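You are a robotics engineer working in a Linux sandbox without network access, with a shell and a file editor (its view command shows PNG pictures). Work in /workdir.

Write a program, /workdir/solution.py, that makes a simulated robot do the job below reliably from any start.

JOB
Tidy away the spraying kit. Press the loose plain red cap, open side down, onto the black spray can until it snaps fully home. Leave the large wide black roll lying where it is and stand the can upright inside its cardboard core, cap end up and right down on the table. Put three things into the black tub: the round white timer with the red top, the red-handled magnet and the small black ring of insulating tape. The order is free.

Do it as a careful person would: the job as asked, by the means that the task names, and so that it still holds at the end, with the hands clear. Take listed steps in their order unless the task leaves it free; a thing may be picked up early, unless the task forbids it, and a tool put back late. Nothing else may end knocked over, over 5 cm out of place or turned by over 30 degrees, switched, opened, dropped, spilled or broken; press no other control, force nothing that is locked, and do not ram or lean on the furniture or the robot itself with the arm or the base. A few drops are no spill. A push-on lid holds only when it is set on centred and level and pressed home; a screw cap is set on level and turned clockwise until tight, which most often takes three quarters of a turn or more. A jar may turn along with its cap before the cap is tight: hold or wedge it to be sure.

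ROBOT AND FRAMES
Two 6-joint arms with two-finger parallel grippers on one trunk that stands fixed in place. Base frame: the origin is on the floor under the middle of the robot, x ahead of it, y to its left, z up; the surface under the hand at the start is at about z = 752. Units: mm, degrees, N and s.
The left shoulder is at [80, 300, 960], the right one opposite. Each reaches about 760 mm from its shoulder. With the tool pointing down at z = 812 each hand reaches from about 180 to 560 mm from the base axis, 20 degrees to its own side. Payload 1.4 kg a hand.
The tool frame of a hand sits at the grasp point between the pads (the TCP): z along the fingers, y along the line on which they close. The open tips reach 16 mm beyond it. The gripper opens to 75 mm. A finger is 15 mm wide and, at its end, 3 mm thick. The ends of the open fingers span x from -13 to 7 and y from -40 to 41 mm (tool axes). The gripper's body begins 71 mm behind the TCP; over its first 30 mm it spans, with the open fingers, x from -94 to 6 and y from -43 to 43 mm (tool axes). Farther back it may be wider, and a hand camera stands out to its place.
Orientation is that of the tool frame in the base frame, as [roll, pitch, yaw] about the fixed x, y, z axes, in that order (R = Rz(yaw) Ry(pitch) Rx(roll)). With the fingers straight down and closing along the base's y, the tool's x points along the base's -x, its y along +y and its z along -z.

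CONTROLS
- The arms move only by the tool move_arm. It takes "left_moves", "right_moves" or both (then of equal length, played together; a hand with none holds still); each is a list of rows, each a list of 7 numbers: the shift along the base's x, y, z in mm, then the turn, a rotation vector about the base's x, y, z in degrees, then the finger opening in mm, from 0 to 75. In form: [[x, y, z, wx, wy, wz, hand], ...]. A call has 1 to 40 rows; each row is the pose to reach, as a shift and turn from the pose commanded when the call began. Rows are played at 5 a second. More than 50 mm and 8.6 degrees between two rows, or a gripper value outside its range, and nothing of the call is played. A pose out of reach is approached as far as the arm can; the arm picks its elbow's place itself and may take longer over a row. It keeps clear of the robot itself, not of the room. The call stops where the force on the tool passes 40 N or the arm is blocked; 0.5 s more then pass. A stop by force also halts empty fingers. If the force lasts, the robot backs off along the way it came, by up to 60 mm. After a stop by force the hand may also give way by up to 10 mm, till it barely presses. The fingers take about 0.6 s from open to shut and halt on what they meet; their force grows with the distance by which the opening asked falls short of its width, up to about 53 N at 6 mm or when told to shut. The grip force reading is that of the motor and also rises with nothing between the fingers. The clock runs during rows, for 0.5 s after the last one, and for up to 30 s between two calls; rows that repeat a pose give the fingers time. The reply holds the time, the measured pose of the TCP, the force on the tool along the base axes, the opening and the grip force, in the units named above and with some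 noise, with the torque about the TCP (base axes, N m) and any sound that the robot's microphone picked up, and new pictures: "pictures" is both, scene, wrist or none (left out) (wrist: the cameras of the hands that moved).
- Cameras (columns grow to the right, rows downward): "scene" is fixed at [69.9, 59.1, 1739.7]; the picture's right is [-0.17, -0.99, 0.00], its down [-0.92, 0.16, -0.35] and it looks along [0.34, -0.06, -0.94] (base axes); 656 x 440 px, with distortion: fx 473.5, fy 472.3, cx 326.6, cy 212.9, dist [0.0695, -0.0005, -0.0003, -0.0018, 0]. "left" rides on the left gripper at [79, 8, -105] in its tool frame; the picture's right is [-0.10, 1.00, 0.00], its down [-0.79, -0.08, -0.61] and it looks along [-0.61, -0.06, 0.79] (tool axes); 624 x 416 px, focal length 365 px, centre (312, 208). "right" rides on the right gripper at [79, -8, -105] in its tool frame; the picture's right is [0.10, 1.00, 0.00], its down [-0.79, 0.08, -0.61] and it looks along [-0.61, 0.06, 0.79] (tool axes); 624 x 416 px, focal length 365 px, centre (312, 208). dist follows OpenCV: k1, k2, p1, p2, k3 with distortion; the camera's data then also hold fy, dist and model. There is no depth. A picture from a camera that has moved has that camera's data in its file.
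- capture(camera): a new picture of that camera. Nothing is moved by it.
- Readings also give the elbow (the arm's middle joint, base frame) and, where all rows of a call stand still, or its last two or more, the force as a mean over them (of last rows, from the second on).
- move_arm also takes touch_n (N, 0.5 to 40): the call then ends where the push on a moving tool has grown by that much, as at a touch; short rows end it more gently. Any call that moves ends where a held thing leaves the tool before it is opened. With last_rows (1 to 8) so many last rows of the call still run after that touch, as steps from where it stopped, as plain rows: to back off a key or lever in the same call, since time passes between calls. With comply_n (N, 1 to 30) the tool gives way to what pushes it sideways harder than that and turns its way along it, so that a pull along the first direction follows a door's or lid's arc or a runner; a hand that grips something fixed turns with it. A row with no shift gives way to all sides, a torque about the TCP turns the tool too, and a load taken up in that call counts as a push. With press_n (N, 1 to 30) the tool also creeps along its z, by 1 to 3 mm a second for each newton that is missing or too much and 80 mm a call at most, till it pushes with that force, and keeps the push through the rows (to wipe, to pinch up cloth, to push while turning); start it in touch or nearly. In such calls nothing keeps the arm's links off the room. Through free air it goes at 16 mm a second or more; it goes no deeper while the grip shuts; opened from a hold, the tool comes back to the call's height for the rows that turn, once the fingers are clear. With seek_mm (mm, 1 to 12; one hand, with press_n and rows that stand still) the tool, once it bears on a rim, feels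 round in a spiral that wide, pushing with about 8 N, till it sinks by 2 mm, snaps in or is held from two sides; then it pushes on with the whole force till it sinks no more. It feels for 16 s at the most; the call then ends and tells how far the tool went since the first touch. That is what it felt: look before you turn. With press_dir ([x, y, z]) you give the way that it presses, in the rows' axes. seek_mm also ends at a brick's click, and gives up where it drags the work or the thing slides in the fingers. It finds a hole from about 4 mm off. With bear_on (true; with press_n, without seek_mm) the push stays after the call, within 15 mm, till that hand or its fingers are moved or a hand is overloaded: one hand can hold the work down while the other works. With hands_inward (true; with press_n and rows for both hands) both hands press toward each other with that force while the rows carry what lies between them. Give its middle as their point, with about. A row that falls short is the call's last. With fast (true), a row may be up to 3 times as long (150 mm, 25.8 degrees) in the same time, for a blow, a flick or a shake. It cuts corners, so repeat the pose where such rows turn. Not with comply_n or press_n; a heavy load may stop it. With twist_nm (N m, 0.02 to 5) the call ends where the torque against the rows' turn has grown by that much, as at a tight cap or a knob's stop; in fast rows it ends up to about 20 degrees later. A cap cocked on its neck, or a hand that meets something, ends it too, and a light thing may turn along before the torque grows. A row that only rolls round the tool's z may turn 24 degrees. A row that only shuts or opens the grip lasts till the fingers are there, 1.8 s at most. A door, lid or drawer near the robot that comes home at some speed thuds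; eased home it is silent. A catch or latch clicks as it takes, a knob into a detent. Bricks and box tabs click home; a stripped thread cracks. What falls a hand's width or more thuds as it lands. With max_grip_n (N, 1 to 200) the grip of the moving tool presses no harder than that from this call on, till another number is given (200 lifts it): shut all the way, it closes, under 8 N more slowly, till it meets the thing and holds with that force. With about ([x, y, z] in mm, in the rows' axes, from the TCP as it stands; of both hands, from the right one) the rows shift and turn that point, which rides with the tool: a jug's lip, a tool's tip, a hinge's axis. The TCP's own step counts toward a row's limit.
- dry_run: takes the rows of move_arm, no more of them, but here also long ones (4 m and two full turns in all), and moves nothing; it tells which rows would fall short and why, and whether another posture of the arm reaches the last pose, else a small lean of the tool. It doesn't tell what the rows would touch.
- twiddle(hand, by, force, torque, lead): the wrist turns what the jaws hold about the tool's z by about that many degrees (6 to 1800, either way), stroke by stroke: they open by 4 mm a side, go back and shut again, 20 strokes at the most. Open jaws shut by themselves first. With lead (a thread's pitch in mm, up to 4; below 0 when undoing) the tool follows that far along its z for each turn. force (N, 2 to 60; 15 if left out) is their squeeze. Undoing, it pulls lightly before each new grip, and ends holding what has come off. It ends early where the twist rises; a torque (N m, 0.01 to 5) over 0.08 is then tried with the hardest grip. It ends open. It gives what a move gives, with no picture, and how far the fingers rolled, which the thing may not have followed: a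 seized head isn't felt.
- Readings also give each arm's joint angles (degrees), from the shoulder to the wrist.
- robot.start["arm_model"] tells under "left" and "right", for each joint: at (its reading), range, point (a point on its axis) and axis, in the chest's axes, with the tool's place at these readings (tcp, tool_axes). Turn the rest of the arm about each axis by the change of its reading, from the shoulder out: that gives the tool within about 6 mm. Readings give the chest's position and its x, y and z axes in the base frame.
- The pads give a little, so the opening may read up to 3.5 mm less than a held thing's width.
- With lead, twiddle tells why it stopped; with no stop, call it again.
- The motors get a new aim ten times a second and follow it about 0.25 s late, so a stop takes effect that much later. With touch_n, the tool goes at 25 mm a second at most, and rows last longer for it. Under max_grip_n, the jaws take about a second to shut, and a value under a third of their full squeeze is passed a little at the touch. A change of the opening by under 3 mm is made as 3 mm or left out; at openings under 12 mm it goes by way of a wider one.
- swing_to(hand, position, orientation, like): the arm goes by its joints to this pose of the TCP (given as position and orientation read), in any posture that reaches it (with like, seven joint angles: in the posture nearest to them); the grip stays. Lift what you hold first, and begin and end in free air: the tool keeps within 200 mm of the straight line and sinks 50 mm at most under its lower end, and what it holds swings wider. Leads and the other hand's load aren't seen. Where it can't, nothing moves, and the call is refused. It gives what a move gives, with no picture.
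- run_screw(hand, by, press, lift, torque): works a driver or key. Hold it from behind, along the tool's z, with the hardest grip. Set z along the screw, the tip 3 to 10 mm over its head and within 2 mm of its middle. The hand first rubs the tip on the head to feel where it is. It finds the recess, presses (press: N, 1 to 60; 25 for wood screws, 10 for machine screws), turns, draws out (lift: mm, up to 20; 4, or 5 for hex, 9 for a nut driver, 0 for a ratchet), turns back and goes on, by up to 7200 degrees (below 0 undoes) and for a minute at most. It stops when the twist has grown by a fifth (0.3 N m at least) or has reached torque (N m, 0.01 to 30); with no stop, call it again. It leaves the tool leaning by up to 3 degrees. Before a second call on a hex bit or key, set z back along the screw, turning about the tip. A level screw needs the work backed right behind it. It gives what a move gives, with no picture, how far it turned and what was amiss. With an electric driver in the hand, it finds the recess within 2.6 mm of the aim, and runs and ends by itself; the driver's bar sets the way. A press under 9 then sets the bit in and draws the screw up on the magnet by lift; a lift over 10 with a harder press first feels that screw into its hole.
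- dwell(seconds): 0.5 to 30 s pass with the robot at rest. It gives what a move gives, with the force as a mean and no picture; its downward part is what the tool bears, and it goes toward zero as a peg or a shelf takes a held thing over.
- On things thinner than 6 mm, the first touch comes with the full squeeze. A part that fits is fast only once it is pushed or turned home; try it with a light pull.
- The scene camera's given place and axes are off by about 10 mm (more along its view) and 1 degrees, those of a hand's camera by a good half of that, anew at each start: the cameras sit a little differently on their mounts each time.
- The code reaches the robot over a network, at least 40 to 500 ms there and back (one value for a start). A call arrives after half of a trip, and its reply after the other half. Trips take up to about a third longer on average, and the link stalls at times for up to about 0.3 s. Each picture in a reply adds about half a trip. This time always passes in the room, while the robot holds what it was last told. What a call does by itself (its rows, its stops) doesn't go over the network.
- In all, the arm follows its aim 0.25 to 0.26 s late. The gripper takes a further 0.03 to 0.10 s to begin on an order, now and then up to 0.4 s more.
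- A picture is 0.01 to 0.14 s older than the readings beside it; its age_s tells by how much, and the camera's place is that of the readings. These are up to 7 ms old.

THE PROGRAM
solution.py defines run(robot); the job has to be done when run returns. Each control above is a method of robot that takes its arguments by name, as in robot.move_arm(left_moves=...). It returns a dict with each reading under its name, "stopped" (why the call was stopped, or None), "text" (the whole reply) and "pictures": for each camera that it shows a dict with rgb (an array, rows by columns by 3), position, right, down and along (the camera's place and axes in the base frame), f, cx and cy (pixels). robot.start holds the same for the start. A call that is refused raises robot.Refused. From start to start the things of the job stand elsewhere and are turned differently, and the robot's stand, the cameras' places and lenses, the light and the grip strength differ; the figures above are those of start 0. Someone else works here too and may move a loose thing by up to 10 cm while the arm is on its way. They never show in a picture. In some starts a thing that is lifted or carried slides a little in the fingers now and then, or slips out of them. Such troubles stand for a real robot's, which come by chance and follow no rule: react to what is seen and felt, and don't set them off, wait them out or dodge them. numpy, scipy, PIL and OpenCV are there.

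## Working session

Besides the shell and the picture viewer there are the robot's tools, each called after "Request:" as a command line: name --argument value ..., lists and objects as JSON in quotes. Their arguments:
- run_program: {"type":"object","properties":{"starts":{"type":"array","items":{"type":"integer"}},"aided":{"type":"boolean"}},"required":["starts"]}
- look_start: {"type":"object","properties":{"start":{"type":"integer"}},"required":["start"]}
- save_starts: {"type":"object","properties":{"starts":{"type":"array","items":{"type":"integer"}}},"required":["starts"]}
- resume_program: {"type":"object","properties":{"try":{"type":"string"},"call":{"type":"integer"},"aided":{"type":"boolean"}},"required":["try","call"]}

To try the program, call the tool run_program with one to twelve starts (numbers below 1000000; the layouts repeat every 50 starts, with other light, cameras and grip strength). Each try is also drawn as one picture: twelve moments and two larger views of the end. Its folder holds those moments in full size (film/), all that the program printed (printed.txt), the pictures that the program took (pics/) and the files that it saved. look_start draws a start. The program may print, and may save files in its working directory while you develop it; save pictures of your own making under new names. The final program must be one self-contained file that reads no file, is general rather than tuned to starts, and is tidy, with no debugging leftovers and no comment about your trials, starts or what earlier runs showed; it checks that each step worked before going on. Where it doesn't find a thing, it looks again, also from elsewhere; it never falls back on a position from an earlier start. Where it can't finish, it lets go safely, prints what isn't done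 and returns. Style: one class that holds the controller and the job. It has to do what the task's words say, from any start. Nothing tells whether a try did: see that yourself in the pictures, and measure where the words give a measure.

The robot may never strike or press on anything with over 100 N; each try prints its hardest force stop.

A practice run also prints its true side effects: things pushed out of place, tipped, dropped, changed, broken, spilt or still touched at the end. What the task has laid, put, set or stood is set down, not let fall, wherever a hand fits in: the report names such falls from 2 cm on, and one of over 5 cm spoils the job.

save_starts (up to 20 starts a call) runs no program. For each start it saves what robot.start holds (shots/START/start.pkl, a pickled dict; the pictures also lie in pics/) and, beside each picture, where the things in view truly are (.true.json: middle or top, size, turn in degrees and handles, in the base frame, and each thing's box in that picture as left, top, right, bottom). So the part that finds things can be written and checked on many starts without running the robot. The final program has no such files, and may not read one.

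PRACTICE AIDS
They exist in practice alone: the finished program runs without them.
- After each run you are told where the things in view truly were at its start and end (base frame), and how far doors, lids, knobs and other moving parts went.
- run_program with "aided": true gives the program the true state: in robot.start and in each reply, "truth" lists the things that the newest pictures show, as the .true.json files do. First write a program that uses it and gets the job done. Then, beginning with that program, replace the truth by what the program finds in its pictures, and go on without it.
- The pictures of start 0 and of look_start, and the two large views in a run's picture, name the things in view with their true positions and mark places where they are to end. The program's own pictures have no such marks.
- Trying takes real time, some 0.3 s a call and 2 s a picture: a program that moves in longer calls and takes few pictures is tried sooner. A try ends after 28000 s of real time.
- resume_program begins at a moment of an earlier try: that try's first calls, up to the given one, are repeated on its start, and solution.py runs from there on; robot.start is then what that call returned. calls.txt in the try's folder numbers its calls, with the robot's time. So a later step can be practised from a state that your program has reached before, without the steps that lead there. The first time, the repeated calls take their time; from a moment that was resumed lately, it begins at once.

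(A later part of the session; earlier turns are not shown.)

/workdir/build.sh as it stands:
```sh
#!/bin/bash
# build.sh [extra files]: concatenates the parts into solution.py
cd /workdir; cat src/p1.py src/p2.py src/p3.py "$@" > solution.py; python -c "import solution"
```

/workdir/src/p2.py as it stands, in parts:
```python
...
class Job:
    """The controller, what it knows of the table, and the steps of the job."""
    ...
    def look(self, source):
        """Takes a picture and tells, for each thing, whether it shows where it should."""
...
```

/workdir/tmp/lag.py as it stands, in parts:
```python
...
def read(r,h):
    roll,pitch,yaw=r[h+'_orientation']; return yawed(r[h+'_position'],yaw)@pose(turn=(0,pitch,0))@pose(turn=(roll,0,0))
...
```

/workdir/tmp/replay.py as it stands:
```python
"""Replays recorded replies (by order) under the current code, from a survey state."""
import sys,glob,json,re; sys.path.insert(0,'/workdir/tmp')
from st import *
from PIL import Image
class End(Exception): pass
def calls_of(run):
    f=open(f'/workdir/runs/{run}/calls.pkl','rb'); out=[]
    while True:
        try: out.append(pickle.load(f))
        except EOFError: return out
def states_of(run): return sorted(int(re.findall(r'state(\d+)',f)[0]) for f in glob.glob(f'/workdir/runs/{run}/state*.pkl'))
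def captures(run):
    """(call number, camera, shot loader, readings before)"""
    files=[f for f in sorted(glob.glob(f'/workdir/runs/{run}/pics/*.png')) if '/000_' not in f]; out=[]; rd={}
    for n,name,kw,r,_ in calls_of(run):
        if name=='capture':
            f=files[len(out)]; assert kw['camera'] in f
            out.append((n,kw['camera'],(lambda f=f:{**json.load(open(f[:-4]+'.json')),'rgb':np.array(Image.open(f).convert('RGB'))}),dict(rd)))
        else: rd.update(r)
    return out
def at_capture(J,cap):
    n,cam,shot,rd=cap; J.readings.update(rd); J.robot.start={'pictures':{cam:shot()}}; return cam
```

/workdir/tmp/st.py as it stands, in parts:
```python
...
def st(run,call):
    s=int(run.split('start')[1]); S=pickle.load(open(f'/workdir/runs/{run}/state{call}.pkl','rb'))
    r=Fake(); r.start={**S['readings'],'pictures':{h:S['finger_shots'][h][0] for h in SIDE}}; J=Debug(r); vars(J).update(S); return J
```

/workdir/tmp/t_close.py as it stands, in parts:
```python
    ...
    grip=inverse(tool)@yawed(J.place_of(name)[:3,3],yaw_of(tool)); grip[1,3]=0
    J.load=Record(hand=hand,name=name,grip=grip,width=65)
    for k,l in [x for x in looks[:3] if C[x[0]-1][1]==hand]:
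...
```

```bash
cd /workdir && export OPENBLAS_NUM_THREADS=1 && sed -i 's/J.load=Record(hand=hand,name=name,grip=grip,width=65)/J.load=Record(hand=hand,name=name,grip=grip,width=65,grasp=Record(tool=inverse(grip)))/; s/out.append(.%s %.2f (%s).%(parts/out.append(str(ok)[0]+"%s %.2f (%s)"%(parts/' tmp/t_close.py && (python tmp/t_close.py can '01[34]_start*' > tmp/a.txt 2>&1 & python tmp/t_flow.py "[17,21,2,8,27,31]" > tmp/b.txt 2>&1; wait); cat tmp/a.txt tmp/b.txt
```

```text
013_start1 close [-1.6  0.8 -0.1] 0.54 T[ 0.5 -0.  -0.4 -0.1  0.2] 0.42 (0.46) T[ 0.  -0.1  0.  -0.1  0.1] 0.50 (0.55)
013_start10 close [-0.4 -0.1  0.1] 0.50 T[ 0.6 -0.1  0.5 -0.1  0. ] 0.41 (0.44) T[ 0.6 -0.   0.1 -0.  -0.1] 0.55 (0.55)
013_start12 close [-0.3  1.9 -0.4] 0.50 T[ 0.1 -0.5 -0.6 -0.2  0.1] 0.44 (0.58) T[-0.3 -0.  -0.  -0.   0.1] 0.38 (0.57) T[ 0.3 -0.2 -0.1 -0.1  0.2] 0.55 (0.66)
013_start13 close [-1.3 -0.7 -0.2] 0.73 T[ 0.3  0.1  1.2 -0.1  0.1] 0.57 (0.57) T[-0.  0.  0.  0.  0.] 0.55 (0.60) T[ 0.3 -0.2 -0.2 -0.1  0. ] 0.58 (0.58)
013_start14 close [-1.4 -1.1  0.2] 0.84 T[-0.5  0.5  0.2  0.1 -0.1] 0.82 (0.78) T[ 0.3 -0.2 -0.1 -0.1 -0.1] 0.80 (0.69) T[-0.6  0.2  0.5  0.1  0.1] 0.77 (0.61)
013_start3 close [ 1.8 -1.4 -0.1] 0.87 T[-0.9 -0.1  0.   0.2 -0.5] 0.87 (0.51) T[ 0.1  0.2  0.1  0.  -0.1] 0.83 (0.49) T[ 0.1 -0.   0.1 -0.  -0.1] 0.84 (0.49)
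013_start4 close [ 0.8  2.2 -0. ] 0.67 T[-0.1  0.7 -0.8 -0.1 -0.1] 0.60 (0.64) T[ 0.5 -0.2 -0.  -0.1 -0. ] 0.57 (0.58) T[-0.1  0.1 -0.   0.   0. ] 0.60 (0.62)
013_start5 close [ 1.6 -1.4  0.2] 0.85 T[-0.   0.   0.3  0.1 -0. ] 0.82 (0.73) T[-0.2 -0.   0.4  0.  -0.1] 0.77 (0.46) T[ 0.4 -0.3 -0.2 -0.1 -0.1] 0.79 (0.47)
013_start6 close [-3.5  2.2  0.2] 0.60 T[0.2 0.1 0.5 0.1 0.2] 0.49 (0.68) T[-0.1 -0.1  0.   0.   0.1] 0.39 (0.59) T[ 0.3  0.2 -0.1 -0.1  0.1] 0.48 (0.61)
013_start7 close [-0.   0.2 -0.5] 0.69 T[ 0.   0.4 -0.4 -0.   0.2] 0.63 (0.70) T[ 0.  -0.2 -0.1 -0.1  0.1] 0.59 (0.64) T[-0.1 -0.1 -0.1 -0.   0.1] 0.66 (0.72)
013_start8 close [ 0.1 -1.2  0.3] 0.85 T[-0.9 -0.2  0.2 -0.1 -0.2] 0.85 (0.69) T[-0.1  0.   0.2 -0.  -0.1] 0.78 (0.59) T[ 0.3 -0.2 -0.2 -0.1 -0. ] 0.79 (0.61)
013_start9 close [ 0.9 -1.5 -0.4] 0.35 T[ 0.1 -0.5  1.   0.1  0.1] 0.32 (0.38) T[-0.1 -0.  -0.1  0.   0.1] 0.39 (0.44)
014_start0 close [-0.4 -1.7  0.1] 0.80 T[-0.  -0.5  0.8 -0.2 -0. ] 0.78 (0.64) T[-0.1 -0.   0.1 -0.  -0. ] 0.64 (0.57) T[ 0.2 -0.3 -0.1 -0.1 -0. ] 0.69 (0.59)
014_start11 close [0. 0. 0.] 0.00 N[0. 0. 0. 0. 0.] 0.00 (0.67)
014_start15 close [ 3.  -1.9 -0.1] 0.71 T[-1.5 -0.8 -0.2  0.1 -0.3] 0.62 (0.69) T[-0.4  0.2  0.4 -0.1 -0.2] 0.70 (0.71) T[ 0.4 -0.6 -0.2 -0.1 -0. ] 0.70 (0.76)
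014_start16 close [ 1.4 -0.5  0.1] 0.87 T[-0.6  0.3  0.3 -0.  -0.5] 0.87 (0.71) T[ 0.3  0.1  0.   0.  -0.1] 0.83 (0.48) T[-0.2  0.3  0.1  0.1  0. ] 0.80 (0.46)
014_start17 close [-0.4 -1.5 -0.1] 0.68 T[ 0.3 -0.8 -0.2 -0.2  0.1] 0.60 (0.72) T[ 0.   0.1 -0.1  0.   0.2] 0.55 (0.68) T[-0.5 -0.3 -0.1 -0.1  0.1] 0.61 (0.69)
014_start18 close [-0.6  0.4  0.4] 0.83 T[ 0.1 -0.6  0.6  0.2 -0.1] 0.82 (0.47) T[-0.2  0.1  0.4  0.  -0.1] 0.76 (0.43) T[ 0.3 -0.2 -0.2 -0.1 -0.1] 0.79 (0.44)
014_start19 close [ 0.9  0.  -0.2] 0.51 T[ 0.4 -0.5 -0.1 -0.1  0.2] 0.46 (0.59) T[-0.1 -0.1 -0.1 -0.1  0.1] 0.48 (0.57) T[-0.2 -0.  -0.  -0.   0.1] 0.51 (0.58)
014_start2 close [ 0.8  2.1 -0.1] 0.59 T[-0.4  0.4 -0.1  0.2  0.1] 0.52 (0.61) T[ 0.3 -0.2 -0.2 -0.1  0.2] 0.64 (0.72) T[-0.7 -0.5 -0.  -0.2  0.1] 0.63 (0.72)
014_start20 close [0. 0. 0.] 0.00 F[0. 0. 0. 0. 0.] 0.04 (0.55) F[0. 0. 0. 0. 0.] 0.01 (0.61)
014_start21 close [ 0.3  1.8 -0. ] 0.49 T[ 0.4 -0.6  0.   0.1  0.1] 0.39 (0.48) T[-0.1  0.  -0.   0.   0. ] 0.39 (0.48) T[ 0.2  0.1  0.1  0.  -0. ] 0.50 (0.59)
014_start22 close [ 1.6  1.3 -0.2] 0.49 T[ 0.9  0.4  0.1 -0.1  0. ] 0.42 (0.45) T[ 0.2  0.   0.1  0.  -0. ] 0.43 (0.47) T[-0.5  0.1 -0.1  0.1  0.1] 0.49 (0.54)
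014_start5 close [-0.6 -0.7  0.3] 0.85 T[-0.6  0.5  0.  -0.1 -0.1] 0.83 (0.75) T[-1.8 -0.5 -4.8 -0.2  0. ] 0.80 (0.60) T[ 1.1 -0.6 -0.4 -0.2 -0.2] 0.81 (0.54)
17 cap l20 12, SLIDE l21 26mm e38 3, mag~ r20 -1, mag l30 3 [[40  0] g18/12 sw0 D551], tap l40 1 [[-24   0] g17/5 sw36 D610], tim l45 6, can r40 14 LEFT [] 110s
21 cap l20 11, SLIDE l31 76mm e12 0, mag l40 11, tap l25 7, tim l30 11, SLIDE l31 66mm e27 4, can r65 12 LEFT [] 56s
2 cap r15 13, SLIDE l41 85mm e64 -1, mag~ r15 9, mag r30 11, tap r25 7, tim l35 7, SLIDE l31 75mm e26 4, can r50 13 LEFT [] 81s
8 cap l20 12, SLIDE r41 26mm e6 2, mag r35 7, tap r35 5, tim r45 8, can r20 15 LEFT [] 93s
27 cap l25 11, SLIDE l21 75mm e23 1, mag l45 7, tap l35 6, tim l40 11, SLIDE l21 65mm e43 4, can r45 14 LEFT [] 68s
31 cap l25 11, SLIDE r26 31mm e38 -1, mag r35 -3 [[-40   0] g23/12 sw-12 D564], tap r40 -4 [[24 -8] g17/4 sw-12 D619], tim l55 1 [[24 -2] g17/8 sw-24 D656], can r50 13 LEFT [] 71s
```

```bash
cd /workdir && for s in 11 20; do grep -A60 "PLAN can" runs/014_start$s/log.txt | grep -v "  g " | head -12 | cut -c1-170; echo; done; grep -n "FETCH_SPANS" src/*.py
```

```text
383.6 PLAN can right tilt 25 at [  2.7   0.  154.6] w 65 from [314.  79. 750.] hd 56 gap 95 -> roll [0. 0. 0.] hd 28 gap 90 score 14.7
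387.4 LOOK 54 right tub 0.6/0.84; can 0.4/0.87 
387.4   fingers r 75 -> 74.9 grip 0.0
393.8 LOOK 55 right tub 0.4/0.79; can 0.5/0.74 
397.3   fingers r 0 -> 65.5 grip 26.1
399.9 LOOK 56 right can 0.5/0.67 d[-0.   0.8  0.3  0.   0.   0. ]; tub 0.5/0.78 
407.1 LOOK 57 right can 0.5/0.46 d[-0.3  0.1 -0.   0.1  0.1  0. ]; roll 0.8/0.88; tub 0.5/0.76 
410.2 LOOK 58 right can 0.5/0.43 d[-0.3  0.   0.1 -0.   0.   0. ]; tub 0.2/0.00 
410.2 LOOK 59 scene tub 1.0/0.78 
421.2   fingers r 75 -> 74.9 grip 0.0
424.7 LOOK 60 right tub 0.6/0.77; can 0.4/0.84 
424.7   fingers l 75 -> 74.9 grip 0.1

410.8 PLAN can right tilt 55 at [ -5.7   0.  146. ] w 65 from [ 323. -159.  751.] hd 28 gap 33 -> roll [0. 0. 0.] hd 10 gap 65 score 11.5
414.8 LOOK 54 right roll 0.7/0.65; tub 0.3/0.87; can 0.3/0.90 
414.8   fingers r 75 -> 74.9 grip 0.1
422.1 LOOK 55 right roll 1.0/0.68; tub 0.4/0.76; can 0.5/0.51 
425.1   fingers r 0 -> 65.3 grip 25.9
427.8 LOOK 56 right can 0.4/0.60 d[-0.1  0.8  0.1  0.1  0.1 -0. ]; roll 1.0/0.68; tub 0.4/0.81 
431.4 LOOK 57 right can 0.4/0.55 d[-0.3  0.1 -0.1  0.   0.1  0. ]; roll 0.7/0.67; tub 0.1/0.00 
436.0 LOOK 58 right can 0.4/0.61 d[-0.2  0.  -0.1  0.   0.2 -0. ] 
436.0 LOOK 59 scene roll 0.6/0.79; tub 1.0/0.72 
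449.2   fingers r 75 -> 74.9 grip 0.0
453.0 LOOK 60 right can 0.3/0.89 
453.0   fingers l 75 -> 74.9 grip 0.1

src/p2.py:14:FETCH_SPANS = ((600, 6), (588, 3), (570, 1), (550, 0))  # Each with its cost.
src/p3.py:178:        for hand, swing, (span, cost) in itertools.product(SIDE, range(-12, 13, 2), FETCH_SPANS):
```

```bash
cd /workdir && export OPENBLAS_NUM_THREADS=1 && sed -i 's/((600, 6), (588, 3)/((600, 9), (588, 3)/' src/p2.py && ./build.sh src/dbg.py && cat > tmp/t_dbg.py <<'EOF'
import sys; sys.path.insert(0,'/workdir/tmp')
from replay import *
for run,k0 in (('014_start11',56),('014_start20',56)):
    C=captures(run); S=states_of(run); s0=max(s for s in S if s<C[k0-3][0]); J=st(run,s0); L=open(f'/workdir/runs/{run}/log.txt').read().split('\n')
    print(run,s0,len(C),[l for l in L if ' LOOK ' in l][-1][:20])
    for k in range(1,k0):
        if C[k-1][0]>s0:
            cam=at_capture(J,C[k-1]); J.line=[]; Job.look(J,cam); print(k,cam,J.line,'| old',[l for l in L if ' LOOK %d '%k in l][0][14:110])
EOF
python tmp/t_dbg.py
```

```text
014_start11 203 68 428.3 LOOK 61 scene 
54 left ['tub 0.7/0.69'] | old right tub 0.6/0.84; can 0.4/0.87 
55 left ['tub 0.9/0.56'] | old right tub 0.4/0.79; can 0.5/0.74 
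014_start20 170 68 458.7 LOOK 61 scene 
50 left ['timer 1.0/0.88'] | old left roll 0.5/0.57; tub 0.7/0.69; can 0.3/0.80 
51 left ['timer 0.9/0.84'] | old left tub 0.7/0.53; can 0.3/0.70  MOVED tub [ 3.3 -0.3  0.1]
52 left ['timer 1.0/0.03'] | old left roll 0.6/0.65; tub 0.6/0.55  MOVED tub [-4.4  0.2  0.1]
53 left ['roll 0.1/0.00', 'tub 0.8/0.65', 'can 0.5/0.87'] | old scene roll 1.0/0.80; tub 1.0/0.72; can 1.0/0.82 
54 left ['roll 0.6/0.10', 'tub 0.5/0.53'] | old right roll 0.7/0.65; tub 0.3/0.87; can 0.3/0.90 
55 left ['roll 0.7/0.55', 'tub 0.5/0.83'] | old right roll 1.0/0.68; tub 0.4/0.76; can 0.5/0.51 
```

```bash
cd /workdir && for s in 11 20; do grep -v "  g \|fingers" runs/014_start$s/log.txt | grep -n "search\|SURVEY\|TROUBLE\|PLAN\|SLIDE" | head -32 | cut -c1-170; echo; done
```

```text
2:  4.9 search tub 670,86:0.69 355,446:0.40 175,14:0.40 706,104:0.34
3:  4.9 search roll 445,-85:0.76 380,425:0.24 500,535:0.24 180,140:0.21
4:  4.9 search cap 405,165:0.87 575,245:0.58 205,375:0.39 205,340:0.29
5:  4.9 search timer 575,240:0.88 405,160:0.77 215,325:0.26 215,360:0.27
6:  4.9 search timer 575,240:0.87 220,325:0.27 220,360:0.26 175,290:0.23
7:  4.9 search tape 470,310:0.85 275,90:0.33 445,-95:0.21 300,415:0.25
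8:  4.9 search can 305,75:0.62 430,-190:0.29 660,525:0.27 455,-55:0.18
9:  4.9 search magnet 405,-210:0.75 235,305:0.30 165,305:0.30 215,340:0.19
10:  4.9 SURVEY {'tub': [678, 75, 750], 'roll': [454, -91, 750], 'cap': [411, 157, 750], 'timer': [580, 236, 750], 'tape': [475, 305, 750], 'can': [311, 70, 750], 'magnet
14: 20.7 PLAN cap left tilt 15 at [ 3.  0. 33.] w 64 from [415. 166. 750.] hd -21 gap 40 -> can [  0.   0. 147.] hd -41 gap 13 score 13.1
22: 67.3 SURVEY {'tub': [684, 81, 750], 'roll': [458, -84, 750], 'timer': [586, 244, 750], 'tape': [480, 314, 750], 'can': [315, 79, 750], 'magnet': [411, -201, 750]} rea
23: 67.3 SLIDE left tilt 41 at [-65.6 -60.   86.1] from [683.7  80.8] to [578.9 117.6] score -1.8
28:102.1 SURVEY {'tub': [577, 120, 750], 'roll': [458, -84, 750], 'timer': [586, 243, 750], 'tape': [481, 314, 750], 'can': [315, 78, 750], 'magnet': [410, -201, 750]} re
29:102.1 PLAN magnet left tilt 40 at [-1.7  0.  62. ] w 24 from [ 410. -201.  750.] hd -55 gap 38 -> tub [-40.  -8.   3.] hd -20 gap 13 score 8.0
37:171.5 SURVEY {'tub': [578, 119, 750], 'roll': [457, -84, 750], 'timer': [587, 243, 750], 'tape': [481, 313, 750], 'can': [314, 78, 750]} real 400 cpu 40 s, call 101
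38:171.5 PLAN tape left tilt 35 at [-5.  23.5 21.5] w 14 from [481. 313. 750.] hd 26 gap 18 -> tub [24.  0.  3.] hd 5 gap 8 score 5.5
46:236.9 search tape 540,125:0.33 450,-90:0.25 595,125:0.22 590,395:0.23
48:240.9 search tape 540,125:0.30 450,-90:0.23 590,110:0.23 580,435:0.22
50:247.0 search tape 540,125:0.32 450,-90:0.25 590,125:0.22 310,420:0.24
52:253.8 search tape 540,125:0.33 450,-90:0.26 595,105:0.22 580,435:0.22
54:261.4 search tape 805,-65:0.27 855,185:0.22 855,90:0.23 855,135:0.23
56:267.5 search tape 530,455:0.29 855,90:0.27 860,135:0.25
58:274.4 search tape 860,185:0.25 855,140:0.22 795,100:0.18
60:277.9 search tape 815,-60:0.26 785,-110:0.23 855,95:0.22 585,115:0.22
62:280.8 search tape 605,125:0.28 625,420:0.26 790,-130:0.25 675,465:0.29
64:283.6 search tape 545,570:0.33 780,640:0.24 625,530:0.28 860,140:0.28
66:287.7 search tape 860,-340:0.39 495,-40:0.26 895,-215:0.20 495,-80:0.14
67:290.5 SURVEY {'tub': [579, 121, 750], 'roll': [457, -85, 750], 'timer': [586, 242, 750], 'can': [314, 78, 750]} real 686 cpu 73 s, call 171
68:290.5 PLAN timer left tilt 35 at [-0.3  0.  48. ] w 62 from [586. 242. 750.] hd -66 gap 16 -> tub [22. -0. 22.] hd -19 gap 12 score 9.5
76:336.9 SURVEY {'tub': [580, 120, 750], 'roll': [457, -85, 750], 'can': [314, 78, 750]} real 805 cpu 79 s, call 203
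77:336.9 SLIDE left tilt 36 at [-65.6  60.   86.5] from [580.3 119.9] to [671.5  82.2] score 3.4
82:372.0 SURVEY {'tub': [670, 86, 750], 'roll': [457, -85, 750], 'can': [314, 78, 750]} real 905 cpu 85 s, call 225

2:  5.0 search tub 643,-13:0.73 373,347:0.38 688,-13:0.28 652,23:0.31
3:  5.0 search roll 675,-195:0.81 795,-205:0.25 310,-165:0.20 205,75:0.20
4:  5.0 search cap 425,75:0.88 655,170:0.55 520,-240:0.15 550,-215:0.14
5:  5.0 search timer 645,165:0.89 420,75:0.89 515,-230:0.18 540,-205:0.17
6:  5.0 search timer 640,165:0.88 510,-230:0.19 535,-205:0.17 610,-420:0.10
7:  5.0 search tape 440,200:0.84 330,-175:0.42 655,550:0.27 315,-140:0.25
8:  5.0 search can 320,-150:0.63 720,395:0.42 505,490:0.35 305,-100:0.27
9:  5.0 search magnet 520,-215:0.65 615,-430:0.12 665,-430:0.08 665,-215:0.06
10:  5.0 SURVEY {'tub': [647, -15, 750], 'roll': [667, -194, 750], 'cap': [418, 78, 750], 'timer': [639, 169, 750], 'tape': [437, 202, 750], 'can': [318, -149, 750], 'mag
14: 23.8 PLAN cap right tilt 20 at [ 3.  0. 33.] w 64 from [418.  73. 750.] hd 46 gap 50 -> can [  0.   0. 147.] hd 29 gap 13 score 12.2
22: 76.6 SURVEY {'tub': [653, -15, 750], 'roll': [678, -195, 750], 'timer': [639, 170, 750], 'tape': [436, 197, 750], 'can': [326, -157, 750], 'magnet': [528, -222, 750]}
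26: 90.8 SLIDE left tilt 46 at [-65.6 -59.9  85.5] from [652.9 -14.3] to [537.6 -27.3] score -2.3
31:129.0 SURVEY {'tub': [535, -22, 750], 'roll': [677, -195, 750], 'timer': [638, 169, 750], 'tape': [435, 197, 750], 'can': [323, -158, 750], 'magnet': [528, -222, 750]}
32:129.0 PLAN magnet right tilt 30 at [ 1.2  0.  52. ] w 24 from [ 528. -222.  750.] hd 9 gap 58 -> tub [40. -8.  3.] hd 26 gap 12 score 11.2
40:188.4 SURVEY {'tub': [536, -23, 750], 'roll': [677, -195, 750], 'timer': [637, 170, 750], 'tape': [435, 197, 750], 'can': [323, -158, 750]} real 471 cpu 45 s, call 108
41:188.4 PLAN tape left tilt 25 at [-5.  23.5 22. ] w 14 from [435. 197. 750.] hd -15 gap 17 -> tub [-24.   0.   3.] hd -33 gap 7 score 4.5
49:255.6 search tape 555,-55:0.29 515,5:0.26 760,475:0.26 830,-390:0.24
51:260.3 search tape 555,-55:0.33 510,5:0.27 580,595:0.25 690,465:0.24
53:266.6 search tape 555,-55:0.32 510,5:0.25 760,475:0.27 690,465:0.24
55:272.2 search tape 555,-55:0.29 515,10:0.25 580,595:0.24 680,-230:0.16
57:277.6 search tape 890,520:0.29 540,760:0.31 530,375:0.30 505,605:0.28
59:281.1 search tape 860,50:0.21 860,0:0.19 890,-340:0.21 790,-225:0.20
61:285.5 search tape 860,75:0.29 895,520:0.28 855,25:0.27 615,-395:0.29
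63:290.0 search tape 485,435:0.29 580,355:0.30 560,430:0.25 580,765:0.24
65:297.7 search tape 860,50:0.29 860,0:0.26 815,-165:0.24
67:301.4 search tape 635,570:0.29 645,315:0.28 790,-205:0.26 540,480:0.28
69:306.1 search tape 710,-215:0.13 895,-325:0.21 825,-370:0.20
70:309.6 SURVEY {'tub': [536, -20, 750], 'roll': [677, -195, 750], 'timer': [638, 168, 750], 'can': [324, -157, 751]} real 815 cpu 85 s, call 170
71:309.6 PLAN timer left tilt 35 at [-0.3  0.  48. ] w 62 from [638. 168. 750.] hd -13 gap 41 -> tub [-23.  -2.  22.] hd -57 gap 12 score 8.9
79:367.9 SURVEY {'tub': [535, -18, 750], 'roll': [677, -195, 750], 'can': [323, -158, 751]} real 964 cpu 101 s, call 204
80:367.9 SLIDE left tilt 36 at [-65.6 -60.   86.5] from [535.1 -17.7] to [649.9 -13.3] score 3.4
85:410.8 SURVEY {'tub': [646, -14, 750], 'roll': [677, -195, 750], 'can': [323, -159, 751]} real 1057 cpu 109 s, call 229
```

```bash
cd /workdir && grep -n "^RESUME" src/dbg.py && ./build.sh src/dbg.py && cp solution.py sol_015.py
```

```text
81:RESUME = None
```

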